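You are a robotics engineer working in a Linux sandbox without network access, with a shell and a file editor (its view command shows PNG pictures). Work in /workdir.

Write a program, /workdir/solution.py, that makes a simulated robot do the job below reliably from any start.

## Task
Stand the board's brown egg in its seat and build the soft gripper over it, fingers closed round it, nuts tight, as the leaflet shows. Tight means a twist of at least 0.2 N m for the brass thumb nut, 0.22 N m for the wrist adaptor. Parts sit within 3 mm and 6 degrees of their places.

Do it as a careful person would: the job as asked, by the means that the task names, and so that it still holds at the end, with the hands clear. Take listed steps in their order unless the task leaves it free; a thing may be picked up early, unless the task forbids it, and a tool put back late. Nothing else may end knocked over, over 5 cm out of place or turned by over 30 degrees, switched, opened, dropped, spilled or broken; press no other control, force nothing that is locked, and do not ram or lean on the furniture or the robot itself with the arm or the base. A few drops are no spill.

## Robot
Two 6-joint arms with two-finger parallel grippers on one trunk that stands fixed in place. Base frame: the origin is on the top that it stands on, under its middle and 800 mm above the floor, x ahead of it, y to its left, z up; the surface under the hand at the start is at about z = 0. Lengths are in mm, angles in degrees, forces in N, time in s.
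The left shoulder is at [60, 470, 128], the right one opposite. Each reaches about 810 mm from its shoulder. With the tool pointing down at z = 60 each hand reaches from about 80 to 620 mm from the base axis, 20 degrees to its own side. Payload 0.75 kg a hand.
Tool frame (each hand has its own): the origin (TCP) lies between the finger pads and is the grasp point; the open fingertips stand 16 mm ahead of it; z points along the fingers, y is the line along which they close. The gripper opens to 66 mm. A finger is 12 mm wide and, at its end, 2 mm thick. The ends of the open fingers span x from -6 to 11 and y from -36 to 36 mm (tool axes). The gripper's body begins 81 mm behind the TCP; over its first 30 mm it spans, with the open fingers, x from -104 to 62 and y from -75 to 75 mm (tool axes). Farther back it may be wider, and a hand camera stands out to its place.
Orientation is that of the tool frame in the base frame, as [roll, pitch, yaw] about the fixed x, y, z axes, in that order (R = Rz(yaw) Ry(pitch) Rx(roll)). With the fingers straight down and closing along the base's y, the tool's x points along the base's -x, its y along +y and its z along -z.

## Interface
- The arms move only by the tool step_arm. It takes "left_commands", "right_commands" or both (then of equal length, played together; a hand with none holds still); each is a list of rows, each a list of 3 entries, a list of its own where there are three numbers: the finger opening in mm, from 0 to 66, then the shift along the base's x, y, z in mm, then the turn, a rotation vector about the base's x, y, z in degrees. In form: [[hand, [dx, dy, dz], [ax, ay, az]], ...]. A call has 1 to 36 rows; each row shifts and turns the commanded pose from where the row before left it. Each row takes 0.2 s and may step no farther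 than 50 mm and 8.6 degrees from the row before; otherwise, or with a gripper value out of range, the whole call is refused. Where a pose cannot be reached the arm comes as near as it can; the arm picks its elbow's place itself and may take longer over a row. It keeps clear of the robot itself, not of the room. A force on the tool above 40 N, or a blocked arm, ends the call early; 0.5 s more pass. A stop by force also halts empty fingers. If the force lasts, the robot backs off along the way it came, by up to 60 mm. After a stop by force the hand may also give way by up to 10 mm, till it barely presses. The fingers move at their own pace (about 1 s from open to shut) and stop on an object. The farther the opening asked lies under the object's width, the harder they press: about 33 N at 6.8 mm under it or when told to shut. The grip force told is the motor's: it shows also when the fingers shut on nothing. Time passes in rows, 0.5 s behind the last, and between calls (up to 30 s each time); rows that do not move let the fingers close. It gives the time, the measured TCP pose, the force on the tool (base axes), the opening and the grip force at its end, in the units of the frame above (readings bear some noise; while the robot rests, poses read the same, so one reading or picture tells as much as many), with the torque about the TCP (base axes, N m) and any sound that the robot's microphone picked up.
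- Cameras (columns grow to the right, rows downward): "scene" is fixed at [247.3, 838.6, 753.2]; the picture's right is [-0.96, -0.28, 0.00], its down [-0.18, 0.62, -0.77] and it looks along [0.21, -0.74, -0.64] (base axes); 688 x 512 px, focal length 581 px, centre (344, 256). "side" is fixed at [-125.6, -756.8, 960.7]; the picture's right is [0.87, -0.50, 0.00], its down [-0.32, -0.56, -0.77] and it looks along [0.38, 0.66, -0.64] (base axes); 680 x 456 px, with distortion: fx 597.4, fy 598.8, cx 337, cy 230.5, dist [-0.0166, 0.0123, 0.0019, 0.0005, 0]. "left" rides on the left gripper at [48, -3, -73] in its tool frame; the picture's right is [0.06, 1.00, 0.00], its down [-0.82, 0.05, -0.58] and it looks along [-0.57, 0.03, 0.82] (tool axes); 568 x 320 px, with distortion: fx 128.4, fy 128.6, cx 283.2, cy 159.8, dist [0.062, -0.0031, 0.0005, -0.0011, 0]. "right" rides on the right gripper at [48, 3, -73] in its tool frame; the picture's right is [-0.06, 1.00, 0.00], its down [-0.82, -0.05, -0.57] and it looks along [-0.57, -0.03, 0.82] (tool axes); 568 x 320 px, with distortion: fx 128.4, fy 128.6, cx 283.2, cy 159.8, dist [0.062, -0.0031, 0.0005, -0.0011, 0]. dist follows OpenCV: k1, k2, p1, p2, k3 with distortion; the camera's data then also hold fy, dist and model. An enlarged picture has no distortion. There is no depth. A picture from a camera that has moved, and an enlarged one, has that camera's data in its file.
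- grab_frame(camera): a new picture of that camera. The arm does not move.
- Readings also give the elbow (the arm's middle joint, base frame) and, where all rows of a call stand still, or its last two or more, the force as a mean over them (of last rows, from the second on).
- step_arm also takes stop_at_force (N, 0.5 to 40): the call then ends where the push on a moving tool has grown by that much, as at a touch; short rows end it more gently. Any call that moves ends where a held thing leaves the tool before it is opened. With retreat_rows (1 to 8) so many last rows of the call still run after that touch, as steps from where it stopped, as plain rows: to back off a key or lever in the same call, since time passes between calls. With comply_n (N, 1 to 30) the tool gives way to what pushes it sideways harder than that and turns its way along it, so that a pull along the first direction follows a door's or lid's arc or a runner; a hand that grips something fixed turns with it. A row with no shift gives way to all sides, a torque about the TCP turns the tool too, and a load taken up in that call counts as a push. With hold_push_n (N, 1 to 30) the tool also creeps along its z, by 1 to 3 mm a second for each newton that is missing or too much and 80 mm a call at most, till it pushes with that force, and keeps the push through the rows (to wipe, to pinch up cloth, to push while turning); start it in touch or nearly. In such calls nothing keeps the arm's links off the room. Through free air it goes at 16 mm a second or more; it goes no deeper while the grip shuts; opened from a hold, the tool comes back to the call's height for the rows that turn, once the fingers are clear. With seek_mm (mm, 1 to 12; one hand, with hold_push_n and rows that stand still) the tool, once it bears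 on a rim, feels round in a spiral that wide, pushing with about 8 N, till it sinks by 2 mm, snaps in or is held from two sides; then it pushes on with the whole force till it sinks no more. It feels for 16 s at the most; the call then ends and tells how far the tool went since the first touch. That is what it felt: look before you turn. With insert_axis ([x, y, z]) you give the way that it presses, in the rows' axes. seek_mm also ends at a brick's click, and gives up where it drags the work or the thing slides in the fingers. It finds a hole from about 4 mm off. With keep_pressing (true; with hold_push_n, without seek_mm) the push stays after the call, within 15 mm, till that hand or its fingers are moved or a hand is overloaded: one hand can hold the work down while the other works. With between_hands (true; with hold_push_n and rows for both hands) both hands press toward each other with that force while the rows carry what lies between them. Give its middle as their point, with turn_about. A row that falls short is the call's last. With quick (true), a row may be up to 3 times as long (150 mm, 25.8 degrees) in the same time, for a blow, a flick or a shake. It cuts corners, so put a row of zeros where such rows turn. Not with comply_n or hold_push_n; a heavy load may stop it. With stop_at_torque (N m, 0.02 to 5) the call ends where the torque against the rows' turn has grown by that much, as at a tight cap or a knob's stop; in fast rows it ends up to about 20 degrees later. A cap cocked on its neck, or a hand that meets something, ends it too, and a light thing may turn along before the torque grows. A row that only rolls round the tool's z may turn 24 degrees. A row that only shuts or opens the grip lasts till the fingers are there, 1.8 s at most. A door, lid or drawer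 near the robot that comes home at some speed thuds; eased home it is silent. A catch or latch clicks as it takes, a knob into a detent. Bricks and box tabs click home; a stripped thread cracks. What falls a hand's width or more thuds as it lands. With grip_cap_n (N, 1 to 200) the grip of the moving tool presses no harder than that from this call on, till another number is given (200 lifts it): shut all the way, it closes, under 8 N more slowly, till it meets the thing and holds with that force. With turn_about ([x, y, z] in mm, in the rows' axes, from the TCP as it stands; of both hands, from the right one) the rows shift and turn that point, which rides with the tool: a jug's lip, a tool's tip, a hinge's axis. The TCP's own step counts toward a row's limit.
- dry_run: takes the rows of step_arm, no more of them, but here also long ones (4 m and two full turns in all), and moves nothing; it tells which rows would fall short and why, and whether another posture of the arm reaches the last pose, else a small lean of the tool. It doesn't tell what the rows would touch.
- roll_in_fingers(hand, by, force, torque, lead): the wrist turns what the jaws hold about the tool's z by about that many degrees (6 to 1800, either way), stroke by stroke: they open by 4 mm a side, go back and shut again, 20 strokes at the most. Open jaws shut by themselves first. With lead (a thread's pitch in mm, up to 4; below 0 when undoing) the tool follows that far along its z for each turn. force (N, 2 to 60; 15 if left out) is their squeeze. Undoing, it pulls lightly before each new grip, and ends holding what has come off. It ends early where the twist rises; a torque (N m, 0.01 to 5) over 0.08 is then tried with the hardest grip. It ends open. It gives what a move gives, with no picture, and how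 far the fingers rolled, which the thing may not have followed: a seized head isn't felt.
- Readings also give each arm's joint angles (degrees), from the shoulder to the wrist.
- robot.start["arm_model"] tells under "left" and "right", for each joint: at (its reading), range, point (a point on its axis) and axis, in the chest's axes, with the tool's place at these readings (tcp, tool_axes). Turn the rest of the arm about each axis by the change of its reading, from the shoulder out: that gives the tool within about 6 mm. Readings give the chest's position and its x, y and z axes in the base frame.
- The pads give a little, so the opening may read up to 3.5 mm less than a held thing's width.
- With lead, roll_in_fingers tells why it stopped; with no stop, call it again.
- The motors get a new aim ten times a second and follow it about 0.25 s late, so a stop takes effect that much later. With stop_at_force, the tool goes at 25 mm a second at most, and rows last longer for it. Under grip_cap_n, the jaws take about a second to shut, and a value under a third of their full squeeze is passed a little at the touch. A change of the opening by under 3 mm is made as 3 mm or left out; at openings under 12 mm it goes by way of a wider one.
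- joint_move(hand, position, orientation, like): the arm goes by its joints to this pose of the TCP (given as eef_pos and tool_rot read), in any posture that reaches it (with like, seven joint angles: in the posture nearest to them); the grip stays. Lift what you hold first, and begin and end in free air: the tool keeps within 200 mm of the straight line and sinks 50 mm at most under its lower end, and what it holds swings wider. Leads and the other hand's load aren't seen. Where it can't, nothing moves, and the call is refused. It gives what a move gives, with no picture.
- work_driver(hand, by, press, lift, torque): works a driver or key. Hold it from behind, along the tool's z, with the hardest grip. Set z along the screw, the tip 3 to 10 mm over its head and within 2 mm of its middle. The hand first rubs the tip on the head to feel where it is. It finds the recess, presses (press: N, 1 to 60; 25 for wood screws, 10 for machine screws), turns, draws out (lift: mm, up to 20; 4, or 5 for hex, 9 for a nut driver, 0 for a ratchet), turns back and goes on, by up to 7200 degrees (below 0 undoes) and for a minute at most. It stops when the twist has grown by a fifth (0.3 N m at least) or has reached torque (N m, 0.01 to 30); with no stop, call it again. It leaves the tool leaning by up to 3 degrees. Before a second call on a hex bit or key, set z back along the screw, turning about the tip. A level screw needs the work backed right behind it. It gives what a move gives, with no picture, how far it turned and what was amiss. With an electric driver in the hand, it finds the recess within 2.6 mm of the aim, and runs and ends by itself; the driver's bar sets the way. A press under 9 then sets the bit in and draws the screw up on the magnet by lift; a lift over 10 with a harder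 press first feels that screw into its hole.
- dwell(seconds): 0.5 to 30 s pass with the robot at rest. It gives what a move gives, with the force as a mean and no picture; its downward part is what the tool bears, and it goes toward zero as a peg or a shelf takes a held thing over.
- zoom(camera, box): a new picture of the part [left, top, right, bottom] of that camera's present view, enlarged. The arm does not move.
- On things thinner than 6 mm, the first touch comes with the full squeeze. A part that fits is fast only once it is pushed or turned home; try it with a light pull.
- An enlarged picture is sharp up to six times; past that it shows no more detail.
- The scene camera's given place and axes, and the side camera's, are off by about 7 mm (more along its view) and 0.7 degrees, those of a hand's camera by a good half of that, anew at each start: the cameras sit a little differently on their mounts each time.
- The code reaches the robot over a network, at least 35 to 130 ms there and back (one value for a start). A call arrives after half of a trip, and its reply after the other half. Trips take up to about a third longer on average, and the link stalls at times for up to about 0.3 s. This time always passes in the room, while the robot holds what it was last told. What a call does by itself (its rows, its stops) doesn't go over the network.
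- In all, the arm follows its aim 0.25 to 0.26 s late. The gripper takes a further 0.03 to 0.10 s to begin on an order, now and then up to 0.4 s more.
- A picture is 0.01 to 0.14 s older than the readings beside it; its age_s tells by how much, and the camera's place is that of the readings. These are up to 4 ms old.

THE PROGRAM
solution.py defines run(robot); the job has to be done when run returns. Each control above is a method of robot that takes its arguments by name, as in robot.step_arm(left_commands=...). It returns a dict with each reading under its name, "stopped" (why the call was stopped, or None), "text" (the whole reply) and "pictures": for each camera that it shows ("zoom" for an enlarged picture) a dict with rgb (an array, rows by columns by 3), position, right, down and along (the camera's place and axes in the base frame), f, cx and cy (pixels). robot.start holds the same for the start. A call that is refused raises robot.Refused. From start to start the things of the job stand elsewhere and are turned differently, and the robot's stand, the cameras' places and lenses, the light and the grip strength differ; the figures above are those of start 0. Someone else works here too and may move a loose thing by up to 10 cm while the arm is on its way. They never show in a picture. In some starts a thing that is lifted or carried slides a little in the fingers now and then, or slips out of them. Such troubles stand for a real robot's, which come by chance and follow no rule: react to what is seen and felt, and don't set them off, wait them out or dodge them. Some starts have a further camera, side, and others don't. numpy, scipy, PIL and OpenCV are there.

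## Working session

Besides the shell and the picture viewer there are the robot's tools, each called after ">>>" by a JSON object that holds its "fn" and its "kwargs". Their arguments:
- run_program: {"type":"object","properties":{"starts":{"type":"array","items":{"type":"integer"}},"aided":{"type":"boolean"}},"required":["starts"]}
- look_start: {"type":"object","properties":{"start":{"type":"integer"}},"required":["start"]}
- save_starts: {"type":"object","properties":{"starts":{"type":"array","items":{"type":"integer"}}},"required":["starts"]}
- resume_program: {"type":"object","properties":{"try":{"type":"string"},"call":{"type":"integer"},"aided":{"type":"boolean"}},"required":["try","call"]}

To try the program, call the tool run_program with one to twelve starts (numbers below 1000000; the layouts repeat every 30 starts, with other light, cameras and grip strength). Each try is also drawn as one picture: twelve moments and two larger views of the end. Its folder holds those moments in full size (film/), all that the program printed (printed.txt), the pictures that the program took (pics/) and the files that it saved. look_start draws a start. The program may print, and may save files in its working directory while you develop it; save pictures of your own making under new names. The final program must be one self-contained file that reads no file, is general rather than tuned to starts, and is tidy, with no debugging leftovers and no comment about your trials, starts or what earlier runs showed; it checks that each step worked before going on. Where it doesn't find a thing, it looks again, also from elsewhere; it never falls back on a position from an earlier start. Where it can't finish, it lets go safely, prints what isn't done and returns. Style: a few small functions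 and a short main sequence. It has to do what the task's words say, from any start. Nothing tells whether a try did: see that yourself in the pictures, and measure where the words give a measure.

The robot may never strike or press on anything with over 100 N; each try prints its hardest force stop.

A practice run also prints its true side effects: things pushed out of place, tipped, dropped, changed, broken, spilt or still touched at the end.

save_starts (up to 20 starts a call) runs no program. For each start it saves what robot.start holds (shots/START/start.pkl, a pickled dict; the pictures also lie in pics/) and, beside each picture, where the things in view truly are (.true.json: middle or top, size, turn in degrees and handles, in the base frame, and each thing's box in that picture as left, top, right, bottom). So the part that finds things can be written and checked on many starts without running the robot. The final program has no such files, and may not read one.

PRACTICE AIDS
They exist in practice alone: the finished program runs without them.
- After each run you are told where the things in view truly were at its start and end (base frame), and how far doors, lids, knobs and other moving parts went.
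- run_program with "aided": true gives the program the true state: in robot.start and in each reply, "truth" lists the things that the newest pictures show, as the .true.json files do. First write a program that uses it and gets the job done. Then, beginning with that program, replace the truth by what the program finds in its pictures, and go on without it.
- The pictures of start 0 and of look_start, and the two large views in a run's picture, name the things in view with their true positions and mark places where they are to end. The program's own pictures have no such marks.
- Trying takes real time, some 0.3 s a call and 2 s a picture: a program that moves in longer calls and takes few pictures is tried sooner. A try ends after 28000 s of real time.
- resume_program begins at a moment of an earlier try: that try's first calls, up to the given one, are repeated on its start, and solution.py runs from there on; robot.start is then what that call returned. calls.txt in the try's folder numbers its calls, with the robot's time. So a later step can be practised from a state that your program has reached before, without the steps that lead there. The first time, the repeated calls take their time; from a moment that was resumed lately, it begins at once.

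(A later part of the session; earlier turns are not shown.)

```bash
cd /workdir; cat src/h_parts*.py src/j_job*.py
```

```text
# ------------------------------------------------------------------------------------------- loose parts

PINCH = np.array([4.1, 0, 15.25])
ANY_WAY = swing(Z, directions(48))
FACE_UP = combine(swing(Z, np.r_[[Z], np.c_[arc(.4, 0, 288, step=72), np.ones(5)]]), about(Z, np.arange(0, 120, 12)))
FALLEN = combine(combine(about(Z, np.arange(0, 360, 15)), about(Y, [75, 90, 105])), about(Z, [0, 90, 180, 270]))
ASKEW = combine(about(Z, np.arange(0, 360, 7.5)), about(X, [0, -8, 8, -16, 16, -25, 25]))
ROUND, THREEFOLD, ALL_ROUND = about(Z, np.arange(0, 360, 15)), about(Z, [0, 120, 240]), np.arange(-180, 180, 10)


def pinches(points, leans, depth=4, spins=(0,), cost=0):
    """Tool poses that close along y on these points, leaning from straight above, each with a cost."""
    tools, costs = [], []
    for rank, point in enumerate(points):
        for lean in leans:
            past = depth * max(abs(np.sin(np.radians(lean))), .25)
            tools.append(about(Z, spins) @ pose((0, 180 - lean, 0), point) @ pose(at=past * Z - PINCH))
            costs += [cost + .6 * rank] * len(spins)
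    return [(np.vstack(tools), np.array(costs))]


def face_pinches(height):
    """Tool poses that close on the two ends of a round part, whose middle is at this height."""
    (tools, costs), = pinches(np.outer((0, 4, -4), X), [0], spins=(0, 180), cost=2)
    return [(along(Z, height) @ about(X, 90) @ tools, costs)]


class Kind:
    """What parts of one kind look like, and how they can be held.

    They are spotted as patches of a tint. A token is what tells their two ends apart. A part that is less than
    caught mm from its place stays there when it is let go.
    """

    def __init__(self, name, shape, count, tint, patch, width, squeeze, grips, caught, symmetry=ROUND, poses=None,
                 token=None, soft=False):
        self.name, self.shape, self.count, self.tint, self.patch = name, shape, count, tint, patch
        self.width, self.squeeze, self.caught, self.symmetry = width, squeeze, caught, symmetry
        self.token, self.soft, self.round, self.gape, self.ajar = token, soft, len(symmetry) > 3, width + 11, width + 5
        self.grips, self.costs = map(np.concatenate, zip(*grips))
        self.waist, self.size = .46 * min(shape.points[:, 2].max(), 33), 30 if shape is FINGER else shape.radius
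        self.poses = (ANY_WAY if self.round else FACE_UP) @ pose(at=-shape.middle) if poses is None else poses

    def doubt(self, shift, turn):
        return loose(self.shape.middle, shift, np.broadcast_to(turn, 3) * (1, 1, not self.round))

    def girth(self, grip):
        """The width on which a grip closes."""
        if self.shape is not FINGER:
            return self.width if abs(grip[2, 1]) < .7 else np.ptp(self.shape.points[:, 2])
        return 8 if move(grip, PINCH)[2] > 16 else abs(grip[:2, 1]) @ (21.4, 27)


KINDS = {kind.name: kind for kind in [
    Kind('palm', PALM, 1, 'white', 32, 18, 200, pinches([19 * Z], range(-45, 46, 15), spins=range(0, 120, 15)), 10,
         THREEFOLD),
    Kind('manifold', MANIFOLD, 1, 'white', 22, 22, 200, pinches([(32, 0, 6), (32, 0, 8)], range(-40, 41, 10)), 7,
         THREEFOLD),
    Kind('egg', EGG, 2, 'shell', 24, 43, 15, pinches([26 * Z], [*ALL_ROUND, 75, 85], 5), 3, token=EGG),
    Kind('seat', SEAT, 1, 'black', 19, 36, 10, pinches(np.outer((20, 23, 16), Z), [*ALL_ROUND, 65, 75]), 5,
         token=SEAT_FOOT, soft=True),
    Kind('adaptor', ADAPTOR, 1, 'metal', 21, 42, 22, pinches(np.outer((13, 22), Z), ALL_ROUND), 9.5),
    Kind('coupling', COUPLING, 1, 'blue', 9, 16, 200, pinches(np.outer((19, 21), Z), ALL_ROUND, 3.5), 7),
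    Kind('nut', NUT, 3, 'brass', 12, 25.5, 32, pinches(np.outer((10, 11.5, 8.5), Z), ALL_ROUND, 3.5) + face_pinches(7.5), 9.5),
    Kind('ring', RING, 3, 'blue', 8, 16, 8, pinches(np.outer((5, 6.5, 7.5), Z), ALL_ROUND, 3) + face_pinches(5), 11,
         np.r_[ROUND, ROUND @ pivot(5 * Z, about(X, 180))], soft=True),
    Kind('finger', FINGER, 3, 'brass', 8, 27, 200, pinches([7 * Z], range(-70, 71, 10), spins=(0, 90, 180, 270))
         + pinches([24 * Z], range(-60, 61, 10), spins=range(0, 360, 15), cost=4), 14, pose()[None],
         FALLEN @ along(Z, -25), soft=True)]}


class Part(Thing):
    def __init__(self, cell, kind, T):
        super().__init__(kind.shape, inv(cell.board.world()) @ T, cell.board)
        self.kind, self.placed, self.sure = kind, False, False
        cell.parts.append(cell.belief.reset(self, kind.doubt(3, 5)))

    def centre(self):
        return move(self.world(), self.shape.middle)

    def drift(self, scale):
        """A held part may slide or turn between the fingers. A fitted one has only a little play."""
        if not isinstance(self.parent, Arm):
            return self.kind.doubt(*scale * np.array((.1, .1) if self.placed else (.8, 1.5)))
        keep = np.diag([1, 1, 1, 1, 1, not self.kind.round]) * scale
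        return keep @ loose(inv(self.local) @ pose(at=PINCH), (1.2, .2, 1.2), (2, 4, 2)) @ keep


def ground(points):
    """The height of board, mat or table under points in the board's frame."""
    return np.select([within(BOARD_EDGE, points), within(FOAM_EDGE, points)], [0, -8], -23)


def spots_near(cell, centre, reach, step):
    """Points on the ground round a point, as far as things may lie."""
    spots = grid(rect(-320, 320, -420, 420), step)
    spots[:, 2] = ground(spots)
    spots = move(cell.board.world(), spots)
    return spots[norm((spots - centre)[:, :2], axis=1) < reach]


def proposals(kind, views, spots):
    """The places, best first, where the views show patches of a kind's tint and size."""
    centres = spots + min(kind.patch, kind.shape.middle[2]) * Z
    shown = [view.shows(spots + 14 * Z) for view in views]
    scores = sum(seen * view.patches(kind.tint, centres, kind.patch) for view, seen in zip(views, shown))
    scores = scores / (np.sum(shown, 0) + .4)
    while scores.max() > .1:
        best = centres[scores.argmax()]
        yield best
        scores[norm(centres - best, axis=1) < 1.8 * kind.patch] = 0


def best_views(views, centre, count=3):
    """The few views that show a point best, from different sides."""
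    probes, chosen = centre + 6 * directions(9), []
    views = [(view, view.shows(probes).mean()) for view in views]
    for _ in range(count):
        worth = [seen * scale_of([view], centre) ** .5 * min([40] + [
            angle(view.pose[:3, 3] - centre, other.pose[:3, 3] - centre) for other in chosen]) for view, seen in views]
        if max(worth) > .1:
            chosen.append(views[np.argmax(worth)][0])
    return chosen


def candidates(cell, kind, views, spots, count):
    """Fits of a kind in the likeliest places, best first."""
    views, found = [cell.refresh(view) for view in views], []
    for centre in islice(proposals(kind, views, spots), count):
        chosen = best_views(views, centre)
        if chosen:
            found.append(identify(kind.shape, kind.poses, centre, chosen))
    return sorted(found, key=lambda item: -item[0])


def search(cell, views, spots):
    """Adds the parts that are still unaccounted for, as far as these views show them."""
    for kind in KINDS.values():
        missing = kind.count - sum(part.kind is kind for part in cell.parts)
        refuted, found = [place for other, place in cell.refuted if other is kind], []
        for evidence, fit, _ in candidates(cell, kind, views, spots, (missing + 3 + len(refuted[-3:])) * (missing > 0)):
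            centre = move(fit.pose, kind.shape.middle)
            found.append((evidence * .4 ** sum(norm(centre - place) < 12 for place in refuted), centre, fit.pose))
        for evidence, centre, T in sorted(found, key=lambda item: -item[0]):
            apart = all(norm(centre - part.centre()) > .6 * (kind.patch + part.kind.patch) for part in cell.parts)
            if missing and evidence > .8 and apart:
                Part(cell, kind, T)
                missing -= 1


def end_for_end(kind, T):
    return T @ pivot(kind.shape.middle, about(X, 180))


def endwise(part, views):
    """How much better the views agree with a part as it is believed to lie than with the same part end for end."""
    kind, total = part.kind, 0
    if kind.token is None:
        return np.inf
    for view in views:
        for sign, T in ((1, part.world()), (-1, end_for_end(kind, part.world()))):
            T = refine(kind.shape, T, kind.doubt(2, 2), [view], part).pose
            fit = refine(kind.token, T, kind.doubt(.3, .3), [view], part, (1.5, 1))
            total += sign * (fit.score - .5) * fit.seen
    return total


def strike_off(cell, part):
    cell.parts.remove(part)
    cell.refuted.append((part.kind, part.centre()))


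def level(cell, part):
    """A round part that nearly stands on one of its ends does so exactly."""
    axis = part.local[:3, 2]
    if part.kind.round and abs(axis[2]) > .99 and part.centre()[2] < BOARD_TOP + part.shape.radius + 3:
        part.local = pivot(move(part.local, part.shape.middle), swing(axis, np.sign(axis[2]) * Z)) @ part.local
        cell.belief.reset(part, part.kind.doubt(1, .7))


def confirm(cell, part):
    """Looks at a loose part closely from two sides, or more if its ends look alike. If it isn't there, it is struck off."""
    kind, T, centre, views = part.kind, part.world(), part.centre(), []
    strike_off(cell, part)
    for _ in range(2):
        views.append(cell.examine(centre, kind.size + 18, views))
    spots, rivals = spots_near(cell, centre, 15 + kind.patch, 2), [kind] + [
        other for other in KINDS.values() if other is not kind and other.tint == kind.tint == 'blue']
    found = [(item, rival) for rival in rivals for item in candidates(cell, rival, views, spots, 2)]
    found.append((identify(kind.shape, pose(at=-centre) @ np.array([T, end_for_end(kind, T)]), centre, views), kind))
    (_, fit, likeness), rival = max(found, key=lambda pair: pair[0][0])
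    if rival is not kind or fit.score < .52 or likeness < .3:
        raise Setback(f'the {kind.name} is not where it was seen')
    cell.refuted.pop()
    part.parent, part.local = cell.board, inv(cell.board.world()) @ fit.pose
    cell.parts.append(cell.belief.reset(part, kind.doubt(1.5, 2.5)))
    while len(views) < 5 and abs(endwise(part, views)) < 8:
        views.append(cell.examine(centre, kind.size + 18, views, [part]))
    if endwise(part, views) < 0:
        part.local = end_for_end(kind, part.local)
    cell.observe(part, views[-1])
    level(cell, part)
    part.sure = True


# ----------------------------------------------------------------------------------------------- the job

TRIES = 8


def look_round(cell, centre, reach):
    """Surveys the ground round a point, and adds the parts found there."""
    search(cell, cell.survey(spots_near(cell, centre, reach, 30) + 8 * Z), spots_near(cell, centre, reach, 4))


def begin(cell):
    cell.find_station()
    for slot in RACK_SLOTS:
        Part(cell, KINDS['finger'], cell.board.world() @ pose(at=(*slot, 122))).sure = True
    for arm in cell.arms:
        cell.go(arm, PARKED)
    look_round(cell, cell.board.world()[:3, 3], 400)
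    cell.begun = True


def loose_parts(cell, kind):
    """The parts of a kind that are still to be fitted. If none is known, they are looked for."""
    for centre, reach in [(place, 130) for other, place in cell.refuted if other is kind][-1:] + [
            (cell.board.world()[:3, 3], 520), (None, None)]:
        parts = [part for part in cell.parts if part.kind is kind and not part.placed]
        if kind.shape is EGG:
            parts = [egg for egg in parts if norm(egg.local[:2, 3] - SPARE_EGG) > 35]
        if parts:
            return parts
        if reach:
            look_round(cell, centre, reach)
    raise Setback(f'no {kind.name} is to be seen')


def choose(cell, kind, site):
    """The part to fit next: one that has got to the site already, or else the easiest."""
    parts = loose_parts(cell, kind)
    parts = [part for part in parts if norm(site.gap(part)) < 30] or parts
    part = easiest(cell, parts, site)[-1] if len(parts) > 1 else parts[0]
    if not part.sure:
        confirm(cell, part)
    return part


def assume_in(cell, part, site):
    """Takes a part to be on the line of its site, as far in as it was felt to go."""
    T = pose(at=-max(site.shortfall(part), 0) * site.axis()) @ site.world()[-1]
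    part.parent, part.local, part.sure = site.base, inv(site.base.world()) @ T, False
    cell.belief.reset(part, part.kind.doubt(1.5, 2.5))


def inspect(cell, part, site):
    """Makes sure, from several sides if need be, that a part sits in its place."""
    arm, views, seen = max(cell.arms, key=lambda arm: effort(arm.q, PARKED)), [], []
    for camera in cell.fixed * (part.shape is EGG):
        cell.observe(part, cell.snap(camera, part.centre(), 60), .62)
    for _ in range(4):
        centre, radius = part.centre(), part.kind.size + 25
        views.append(cell.examine(centre, radius, views, [part]) if views else cell.look(arm, centre, radius))
        cell.review(views[-1], site.base)
        if cell.observe(part, views[-1], .57, NUDGED):
            seen.append(views[-1])
            allowed = (1.2, 3) if len(views) < 2 else (2, 4.5) if cell.mishaps < 2 else (2.7, 5.5)
            if len(seen) > (part.shape is EGG) and np.less(site.misfit(part), allowed).all() and endwise(part, seen) > 5:
                return
    raise Setback(f'the {part.kind.name} does not sit right')


def recover(cell, site):
    """Leaves both hands empty and clear after a setback, and finds board and stand again."""
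    cell.regain()
    for arm in cell.arms:
        if arm.load is not None:
            unload(cell, arm, site)
        elif cell.clearance(arm)(arm.q) < 10:
            arm.set_jaws(max(arm.width + 8, arm.opening))
            arm.glide(pose(), arm.world(), backed(arm.world(), 20), 10)


def fit(cell, name, base, way, skill, finish=None, **options):
    """Fits one part and checks it. A threaded part is set on by the skill, and then finished."""
    site = Site(base, way)
    for cell.mishaps in range(TRIES):
        try:
            if cell.mishaps:
                recover(cell, site)
            part = choose(cell, KINDS[name], site)
            if not (finish and site.holds(part)):
                arm, turned_site = fetch(cell, part, site)
                skill(cell, arm, turned_site, **options)
                release(cell, arm, base)
            assume_in(cell, part, site)
            if finish:
                finish(cell, part)
            inspect(cell, part, site)
            part.placed = True
            return part
        except (Setback, ValueError, cell.robot.Refused) as trouble:
            print(f'Once more: {trouble}.')
    recover(cell, site)
    raise Setback(f'the {name} is not fitted')


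def build(cell):
    stand = cell.stand
    fit(cell, 'seat', stand, along(Z, [25, 12]), insert)
    fit(cell, 'egg', stand, along(Z, [38, 31.7]), nestle)
    palm = fit(cell, 'palm', stand, along(Z, [177, 152]), insert)
    for post in POSTS:
        fit(cell, 'nut', stand, pose(at=(*post, 0)) @ along(Z, [177, 160]), insert, screw, forces=[2])
    slot = pose(at=np.array([(90, 0, 8.7), (69, 0, 8.7), (40, 0, 8.7)]))
    fingers = [fit(cell, 'finger', palm, about(Z, bearing) @ slot, slide) for bearing in (180, 60, -60)]
    for finger in fingers:
        fit(cell, 'ring', finger, along(Z, [38, 16]), insert, forces=[7, 10])
    fit(cell, 'manifold', palm, about(Z, 60) @ along(Z, [61, 32.5]), insert, forces=[4, 12])
    adaptor = fit(cell, 'adaptor', palm, along(Z, [61, 44.5]), insert, screw, forces=[2])
    fit(cell, 'coupling', adaptor, along(Z, [48, 33]), insert, forces=[7, 16])


def run(robot):
    cell = Cell(robot)
    try:
        begin(cell)
        build(cell)
    except Setback as trouble:
        print(f'Not finished: {trouble}, and the leaflet\'s later steps are not done.')
    for arm in cell.arms:
        cell.go(arm, PARKED)
```

```bash
cd /workdir; cat src/d_belief*.py src/f_space*.py src/g_cell*.py
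```

```text
# ------------------------------------------------------------------------------------------------ belief

class Thing:
    """Something rigid, placed in the frame of its parent, or in the base frame."""

    def __init__(self, shape, local, parent=None, sway=np.zeros(6)):
        self.shape, self.local, self.parent, self.sway, self.span = shape, local, parent, sway, slice(0)

    def drift(self, scale):
        """The doubt that a push of this size adds."""
        return spread(np.minimum(np.multiply(scale, self.sway), (60, 60, 1, 1, 1, 15)))

    def world(self):
        return self.local if self.parent is None else self.parent.world() @ self.local

    def slope(self):
        return np.eye(6)

    def nudge(self, step):
        self.local = self.local @ untwist(step)


class Belief:
    """A Kalman filter over the errors of all things, arms and cameras."""

    def __init__(self):
        self.nodes, self.cov = [], np.zeros((0, 0))

    def reset(self, node, doubt):
        """Takes a node in, or forgets what was learnt about its errors."""
        if node not in self.nodes:
            self.nodes.append(node)
            node.span = slice(len(self.cov), len(self.cov) + len(doubt))
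            self.cov = np.pad(self.cov, (0, len(doubt)))
        self.cov[node.span] = self.cov[:, node.span] = 0
        return self.loosen(node, doubt)

    def loosen(self, node, doubt):
        self.cov[node.span, node.span] += doubt
        return node

    def jolt(self, thing, scale=1):
        """Allows for a thing, and for all that it stands on, having been pushed."""
        while isinstance(thing, Thing):
            thing = self.loosen(thing, thing.drift(scale)).parent

    def slope(self, thing, other):
        """How the pose of a thing, seen from another, depends on all the errors."""
        slope, back = np.zeros((6, len(self.cov))), inv(thing.world())
        for node, sign in ((thing, 1), (other, -1)):
            while node is not None:
                slope[:, node.span] += sign * adjoint(back @ node.world()) @ node.slope()
                node = node.parent
        return slope

    def doubt(self, thing, other):
        slope = self.slope(thing, other)
        return slope @ self.cov @ slope.T

    def learn(self, thing, camera, fit):
        """Takes in a fit that started from the present belief. No fit counts as exact."""
        slope, doubt = self.slope(thing, camera), self.doubt(thing, camera)
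        eye = (inv(thing.world()) @ camera.world())[:3, 3]
        floor = np.linalg.inv(np.eye(6) + fit.info @ thing.shape.vagueness(eye))
        pull = floor @ (fit.info @ fit.step + np.linalg.solve(doubt + 1e-8 * np.eye(6), fit.step))
        gain = self.cov @ slope.T @ np.linalg.inv(np.eye(6) + floor @ fit.info @ doubt)
        self.cov = self.cov - gain @ floor @ fit.info @ slope @ self.cov
        self.cov = (self.cov + self.cov.T) / 2
        for node in self.nodes:
            node.nudge(gain[node.span] @ pull)

    def adopt(self, thing, parent):
        """From now on the thing moves with this parent."""
        slope = self.slope(thing, parent)
        rows = slope @ self.cov
        self.cov[thing.span], self.cov[:, thing.span] = rows, rows.T
        self.cov[thing.span, thing.span] = rows @ slope.T
        thing.local, thing.parent = inv(np.eye(4) if parent is None else parent.world()) @ thing.world(), parent


def loose(where, shift, turn):
    """The covariance of a pose that may shift, and may turn about a point or in a frame."""
    carry = adjoint(where if np.ndim(where) == 2 else pose(at=where))
    return carry @ spread(np.broadcast_to(shift, 3), np.broadcast_to(turn, 3)) @ carry.T


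# ------------------------------------------------------------------------------------------- free space

FAR = 25.0
SURROUNDINGS = Shape().block(rect(-900, 900, -1200, 1200), -200, -23)
SURROUNDINGS = SURROUNDINGS.block(rect(-250, 300, 420, 1000), -30, 70).block(rect(420, 800, -500, 700), -30, 300)
SURROUNDINGS = SURROUNDINGS.block(rect(-150, 300, -900, -420), -30, 30).done()
CEILING = Shape().block(rect(-320, 320, -420, 420), -30, 48).done()
TRUNK = Shape(9).rod(60, 0, 70, 'black').rod(35, 70, 700, 'black')
TRUNK = TRUNK.rod(110, 0, 90, 'black', (60, 470)).rod(110, 0, 90, 'black', (60, -470)).done()


class Obstacles:
    """The convex solids of some placed shapes."""

    def __init__(self, bodies):
        self.solids = []
        for shape, T in bodies:
            for corners, faces in zip(shape.corners, shape.faces):
                corners = move(T, corners)
                self.solids.append((corners.min(0) - FAR, corners.max(0) + FAR, (faces @ inv(T)).astype('f')))

    def clearance(self, centres, radii):
        """The least gap of each set of spheres, up to FAR."""
        order = np.argsort((centres[..., 2] - radii).ravel())
        points, radii = centres.reshape(-1, 3)[order].astype('f'), np.resize(radii, order.shape)[order].astype('f')
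        (x, y, z), gaps = points.T.copy(), np.full(len(points), FAR)
        bottoms = z - radii
        for low, high, planes in self.solids:
            k = np.searchsorted(bottoms, high[2])
            near = np.flatnonzero((abs(x[:k] - (low[0] + high[0]) / 2) < (high[0] - low[0]) / 2 + radii[:k])
                                  & (abs(y[:k] - (low[1] + high[1]) / 2) < (high[1] - low[1]) / 2 + radii[:k]))
            if len(near):
                depth = (planes[:, :3] @ points[near].T + planes[:, 3:]).max(0)
                gaps[near] = np.minimum(gaps[near], depth - radii[near])
        gaps[order] = gaps.copy()
        return gaps.reshape(centres.shape[:-1]).min(-1, initial=FAR)


def effort(a, b):
    """About the seconds that an arm needs between two sets of joint angles."""
    return norm((a - b) / (25, 30, 40, 45, 40, 45), axis=-1)


def escape(arm, q, clearance, need, rng):
    """Joint angles in short steps from q into the open, each step to the roomiest pose nearby."""
    path, room = [q], clearance(q[None])[0]
    while len(path) < 20 and (room < need).any():
        steps = unit(rng.normal(size=(160, 2, 3))) * rng.uniform((5, 0), (11, 3.5), (160, 2))[..., None]
        tools = arm.tool(path[-1]) @ pivot(-60 * Z, untwist(steps.reshape(-1, 6)))
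        q = arm.joints(tools)
        rooms = clearance(q)
        worth = 2 * np.minimum(rooms[:, 0], 4) + .5 * np.minimum(rooms[:, 0], 22) + .3 * tools[:, 2, 3]
        best = np.argmax(worth + 2 * np.minimum(leeway(q), 3))
        path.append(q[best])
        room = rooms[best]


def find_route(arm, goal, clearance, rng, margin=18):
    """Waypoints to the goal that keep clear by the margin, or by what the two ends allow. None if there are none.

    The clearance is twofold: from what is known to be there, and from the layer in which loose things lie.
    """
    ends = np.array([arm.q, goal])
    tools, spare = arm.tool(ends), np.minimum(clearance(ends), margin) - 1.5

    def free(a, b):
        q = np.linspace(a, b, int(effort(a, b) * 16) + 3)
        away = norm(arm.tool(q)[:, None, :3, 3] - tools[:, :3, 3], axis=-1, keepdims=True)
        return (clearance(q) >= np.minimum((spare + away * (.12, .45)).min(1), margin)).all()

    if free(*ends):
        return ends[1:]
    raised = arm.joints(np.r_[combine(along(Z, [40, 90, 160]), tools), combine(tools, along(Z, [-40, -90]))])
    for count in (60, 240):
        between = ends[0] + rng.uniform(-.1, 1.1, (count, 6)) * (ends[1] - ends[0])
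        nodes = np.r_[raised, between + rng.normal((0, -12, -5, 0, 0, 0), (10, 14, 16, 15, 15, 15), (count, 6))]
        nodes = nodes[leeway(nodes) > 0]
        nodes = np.r_[ends, nodes[clearance(nodes).min(1) > 0]]
        costs, checked = effort(nodes[:, None], nodes) + .3, set()
        while len(checked) < 3 * count:
            total, before = dijkstra(costs, indices=1, return_predecessors=True)
            if np.isinf(total[0]):
                break
            path = [0]
            while path[-1] != 1:
                path.append(before[path[-1]])
            for edge in zip(path, path[1:]):
                if edge not in checked and not free(*nodes[list(edge)]):
                    costs[edge] = costs[edge[::-1]] = np.inf
                checked.add(edge)
            if np.isfinite(costs[path[:-1], path[1:]]).all():
                return nodes[path[1:]]


# -------------------------------------------------------------------------------------------- work cell

BOARD_TOP = 23
PARKED = np.array([-8, -30, 95, 0, 95, 0.])
GAZE = pose((0, -6, 0), (48, 0, -73))
NUDGED, PUSHED, MOVED = (0, 3), (0, 4, 20), (0, 4, 20, 70)


class Camera(Thing):
    """A camera, fixed in the room or riding on an arm."""

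    def __init__(self, robot, name, arm=None):
        self.name, self.first = name, View(robot.start['pictures'][name])
        super().__init__(None, self.first.told if arm is None else inv(arm.reading) @ self.first.told, arm)
        self.mounts, self.colours = [self.local], []

    def board_colour(self):
        return np.median(np.vstack(self.colours or [self.first.rgb[::9, ::9].reshape(-1, 3)]), 0)

    def box(self, centre, radius):
        """The part of the picture that shows a ball, at most six times enlarged."""
        size, middle = self.first.size, move(inv(self.world()), centre)
        pixels = self.first.project(middle + radius * np.r_[np.eye(3), -np.eye(3)])
        half = size / 2 * np.clip((np.ptp(pixels, axis=0) / size).max(), 1 / 6, 1)
        middle = np.clip((pixels.min(0) + pixels.max(0)) / 2, half, size - half)
        return np.r_[middle - half, middle + half].round(1).tolist()


class Cell:
    """The robot with all that it knows of the things about it. It can look and move."""

    def __init__(self, robot):
        self.robot, self.belief, self.parts, self.refuted, self.begun = robot, Belief(), [], [], False
        self.arms = [Arm(robot, name) for name in ('left', 'right')]
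        self.fixed = [Camera(robot, name) for name in robot.start['pictures'] if name not in ('left', 'right')]
        for camera in self.fixed:
            self.belief.reset(camera, spread([8, 8, 12], [.8] * 3))
        for arm in self.arms:
            self.belief.reset(arm, spread([4] * 3, [.4, .4, .1], [.8, .8, .8, 2.5, 2.5, 2.5], PLAY))
            arm.camera = self.belief.reset(Camera(robot, arm.name, arm), spread([3.5] * 3, [.3] * 3))
            arm.jaws = self.belief.reset(Thing(None, np.eye(4), arm), np.zeros((6, 6)))
        self.board = Thing(BOARD, np.eye(4), None, (.3, .3, .1, .01, .01, .06))
        self.stand = Thing(STAND, np.eye(4), self.board, (.5, .5, .03, .03, .03, .4))
        self.station = Thing(STATION, np.eye(4), self.board)
        self.mishaps, self.chance = 0, np.random.default_rng(0)

    def things(self):
        return [self.board, self.stand] + self.parts

    def other(self, arm):
        return self.arms[arm is self.arms[0]]

    def whim(self, *shape):
        """Chance costs that grow with the setbacks, so that a step isn't tried the same way again."""
        return min(self.mishaps, 3) * self.chance.random(shape)

    def stamp(self, view, camera):
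        """Gives a view the present beliefs about its camera and about what may block it."""
        view.camera, view.pose = camera, camera.world()
        view.robot = [(arm.jaws, *body) for arm in self.arms for body in arm.bodies()[:1 if arm is camera.parent else 4]]
        view.on_board = inv(self.board.world()) @ view.pose
        return self.refresh(view)

    def refresh(self, view):
        """Brings an older view up to date with the things known now."""
        view.pose = self.board.world() @ view.on_board
        view.blockers = [(t, t.shape, t.world()) for t in self.things()] + view.robot + [(self, TRUNK, pose())]
        return view

    def snap(self, camera, centre=None, radius=None):
        """A new picture: the whole of it, or a ball enlarged."""
        if centre is None:
            view = View(self.robot.grab_frame(camera=camera.name)['pictures'][camera.name])
        else:
            view = View(self.robot.zoom(camera=camera.name, box=camera.box(centre, radius))['pictures']['zoom'])
        arm = camera.parent
        if arm is not None:
            camera.mounts.append(inv(arm.reading) @ view.told)
            mount = camera.mounts[0] @ untwist(np.median(twist(inv(camera.mounts[0]) @ camera.mounts), 0))
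            arm.q = joint_angles(arm.shoulder, arm.side, view.told @ inv(mount))
            kept, play = np.exp(-arm.travel / 25), slice(arm.span.stop - 6, arm.span.stop)
            arm.errors[12:], arm.travel = arm.errors[12:] * kept, 0
            self.belief.cov[play] *= kept
            self.belief.cov[:, play] *= kept
            self.belief.cov[play, play] += spread(PLAY) * (1 - kept ** 2)
        return self.stamp(view, camera)

    def observe(self, thing, view, least=.5, pushes=(0,)):
        """Looks for a thing where it is believed to be, then as if it had had ever larger pushes, and learns from it.

        Tells whether it was there, or None if the view hardly shows that place.
        """
        camera, before = self.stamp(view, view.camera).camera, self.belief.cov.copy()
        if thing.shape is STATION:
            view.blockers = view.blockers[2:]
        seen = view.marks(thing.shape, thing.world(), thing).weights.sum()
        for k, push in enumerate(push for push in pushes if seen > np.clip(5 * push, 8, 100)):
            self.belief.jolt(thing, push)
            doubt = self.belief.doubt(thing, camera)
            fit = track(thing.shape, thing.world(), doubt, view, thing)
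            if fit.score - surprise(fit, doubt) / 300 > least + .03 * k and fit.seen > 8 and surprise(fit, doubt) < 40:
                self.belief.learn(thing, camera, fit)
                self.stamp(view, camera)
                return True
            self.belief.cov = before.copy()
        return None if seen <= max(8, .4 * view.marks(thing.shape, thing.world(), blocked=False).weights.sum()) else False

    def clearance(self, arm, opening=None, without=(), bodies=(), laden=True):
        """A function that tells the free room of the arm and its load at given joint angles."""
        placed = [(t.shape, t.world()) for t in self.things() if t not in without and t is not arm.load]
        obstacles = Obstacles([*placed, *bodies, (SURROUNDINGS, self.board.world()), (TRUNK, pose())])
        return lambda q: obstacles.clearance(*arm.spheres(q, opening, laden))

    def airspace(self, arm):
        """Like clearance, with the other arm as well, and with the height over the loose things beside it."""
        near, low = self.clearance(arm, bodies=self.other(arm).bodies()), Obstacles([(CEILING, self.board.world())])
        return lambda q: np.stack([near(q), low.clearance(*arm.spheres(q))], -1)

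    def travel(self, arm, goal, space):
        """Takes the arm swiftly round all obstacles to these joint angles. Tells whether it got there."""
        for _ in range(3):
            route = None if arm.near(goal) else find_route(arm, goal, space, self.chance)
            if route is not None and arm.send(arm.paced(route, 200), rest=1):
                raise Setback(f'the {arm.name} arm met something')
        return arm.near(goal)

    def go(self, arm, goal):
        """Takes the arm to these joint angles, with the other arm out of the way. It creeps through tight places."""
        if goal is not PARKED:
            self.go(self.other(arm), PARKED)
        if arm.near(goal):
            return
        space = self.airspace(arm)
        for need in ((9, -99), (20, 15)):
            arm.lead(pose(), arm.tool(escape(arm, arm.q, space, need, self.chance))[1:])
            end = escape(arm, goal, space, need, self.chance)[::-1]
            if self.travel(arm, end[0], space):
                way = inv(self.board.world()) @ arm.tool(end)
                if len(way) > 1:
                    self.bearings(self.snap(arm.camera))
                    arm.lead(pose(), self.board.world() @ way)
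                return
        raise Setback(f'the {arm.name} arm has no free way')

    def delay(self, arm, q):
        """About the seconds that it takes to get there."""
        return effort(arm.q, q) + effort(self.other(arm).q, PARKED)

    def viewpoints(self, arm, target, distance, tilts):
        """Free joint angles from which the hand's camera sees a point."""
        looks = combine(spin(Z, np.arange(0, 360, 30)), spin(Y, 180. - np.array(tilts)))
        looks = combine(looks, spin(Z, np.arange(0, 360, 45)))
        q = arm.joints(pose(at=target) @ looks @ along(Z, -distance) @ inv(GAZE))
        q = q[leeway(q) > 2]
        q = q[self.clearance(arm)(q) > 20]
        centres, radii = arm.spheres(q)
        return q[(centres[..., 2] - radii).min(1) > BOARD_TOP + 70]

    def hidden(self, points, eye, without=()):
        """Which of the points the things hide from an eye."""
        return np.any([t.shape.hides(move(inv(t.world()), points), move(inv(t.world()), eye))
                       for t in self.things() if t not in without], 0)

    def look(self, arm, centre, radius):
        """An enlarged picture from a hand's camera, whose place a whole picture has shown."""
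        self.bearings(self.snap(arm.camera))
        return self.snap(arm.camera, centre, radius)

    def examine(self, centre, radius, earlier=(), without=(), arms=None):
        """A close picture of a ball, from another side than the earlier ones."""
        options, probes = [], centre + min(radius / 2, 8) * np.c_[arc(1, step=60), np.full(7, .5)]
        for arm in arms or self.arms:
            for q in self.viewpoints(arm, centre, 175 + radius, (10, 25, 40)):
                eye = (arm.tool(q) @ GAZE)[:3, 3]
                apart = min([50] + [angle(eye - centre, view.pose[:3, 3] - centre) for view in earlier])
                cost = self.delay(arm, q) - apart / 6 - min(leeway(q), 15) / 8 + 2 * self.whim()
                options.append((cost, arm, q, eye))
        options = sorted(options, key=lambda option: option[0])
        if not options:
            raise Setback('no camera gets near enough')
        costs = []
        for cost, _, _, eye in options:
            if cost > min(costs, default=np.inf):
                break
            costs.append(cost + 25 * self.hidden(probes, eye, without).mean())
        _, arm, q, _ = options[np.argmin(costs)]
        self.go(arm, q)
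        return self.look(arm, centre, radius)

    def find_station(self):
        """Finds board and stand in the first pictures, and the cameras' errors with them."""
        xs, ys, yaws = np.arange(200, 520, 6), np.arange(-330, 330, 6), np.arange(-12, 13, 3)
        places = np.stack(np.meshgrid(xs, ys, BOARD_TOP, indexing='ij'), -1)
        edges, votes = STATION.edges[::6], []
        edges = edges[edges[:, 8] >= 0]
        for turn in spin(Z, yaws):
            points, tangents = places + move(turn, edges[:, :3]), move(turn, edges[:, 3:6])
            votes.append(0)
            for view in [camera.first for camera in self.fixed]:
                pixels = view.pixel(points)
                across = (view.pixel(points + tangents) - pixels)[..., ::-1] * (1, -1)
                votes[-1] += cv2.dilate(view.support(pixels, across, 3).mean(-1), np.ones((5, 5)))
        k, i, j = np.unravel_index(np.argmax([cv2.blur(v, (5, 5)) for v in votes]), np.shape(votes))
        self.board.local = pose(yaws[k] * Z, places[i, j, 0])
        self.belief.reset(self.board, spread(15, 15, .1, .02, .02, 2))
        self.belief.reset(self.stand, spread(1.5, 1.5, .1, .05, .05, .8))
        self.belief.reset(self.station, np.zeros((6, 6)))
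        for camera in self.fixed:
            self.observe(self.station, self.stamp(camera.first, camera), .6)
            self.sample_board(camera.first)
        for arm in self.arms:
            self.bearings(self.stamp(arm.camera.first, arm.camera))

    def bearings(self, view):
        """Learns from a whole picture of a hand's camera where that camera is."""
        arm = view.camera.parent
        if arm.load is None:
            arm.jaws.shape = jaws_shape(round(arm.width, 1))
            self.observe(arm.jaws, view, .7)
        self.observe(self.board if self.begun else self.station, view, .64, PUSHED)
        self.review(view)
        self.sample_board(view)

    def review(self, view, also=None, pushes=PUSHED):
        """Learns from a picture where the stand and the large parts on it are. Tells whether any was seen."""
        large = [part for part in self.parts if part.placed and part.shape in (PALM, MANIFOLD)]
        things = dict.fromkeys(large + [self.stand] * self.begun + [also] * (also is not None))
        return any([self.observe(thing, view, .6, pushes) for thing in things])

    def regain(self):
        """Finds board and stand again from the fixed cameras, wherever they have got to."""
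        for camera in self.fixed:
            self.observe(self.board, self.snap(camera), .62, MOVED)
        return any([self.review(self.snap(camera, move(self.stand.world(), 100 * Z), 190), pushes=MOVED)
                    for camera in self.fixed])

    def sample_board(self, view):
        """Notes the board's colour in a picture. All tints are judged by it."""
        spots = move(self.board.world(), grid(rect(-105, 140, -290, 295), 20, 1))
        u, v = view.pixel(spots[view.shows(spots)]).astype(int).T
        if len(u) > 30 and len(view.camera.colours) < 12:
            view.camera.colours.append(view.rgb[v, u])

    def survey(self, spots):
        """Pictures from the hands' cameras that show each spot from two sides, as far as that can be."""
        views, options = [], []
        targets = np.unique((spots / (140, 170, 1000)).round(), axis=0) * (140, 170, 0) + BOARD_TOP * Z
        for arm in self.arms:
            for q in np.vstack([self.viewpoints(arm, target, 380, (10, 30)) for target in targets]):
                eye = arm.tool(q) @ GAZE
                x, y, z = move(inv(eye), spots).T
                shown = (abs(x) < .3 * z) & (abs(y) < .7 * z) & (z < 480)
                shown[shown] = ~self.hidden(spots[shown], eye[:3, 3], self.parts)
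                options.append((arm, q, shown[:, None] * unit(eye[:3, 3] - spots)))
        rays, needs = np.array([option[2] for option in options]), np.ones((len(options), len(spots)))
        while len(views) < 12:
            gains = (needs * rays.any(2)).sum(1)
            best = np.argmax(gains / [6 + self.delay(arm, q) for arm, q, _ in options])
            if gains[best] < .015 * len(spots):
                break
            arm, q, shown = options[best]
            self.go(arm, q)
            views.append(self.look(arm, move(arm.tool(q) @ GAZE, 380 * Z), 150))
            self.observe(self.board if self.begun else self.station, views[-1], .66)
            needs = np.where(shown.any(1), np.where(angle(rays, shown) > 20, needs - .6, needs * .2), needs).clip(0)
        return views
```

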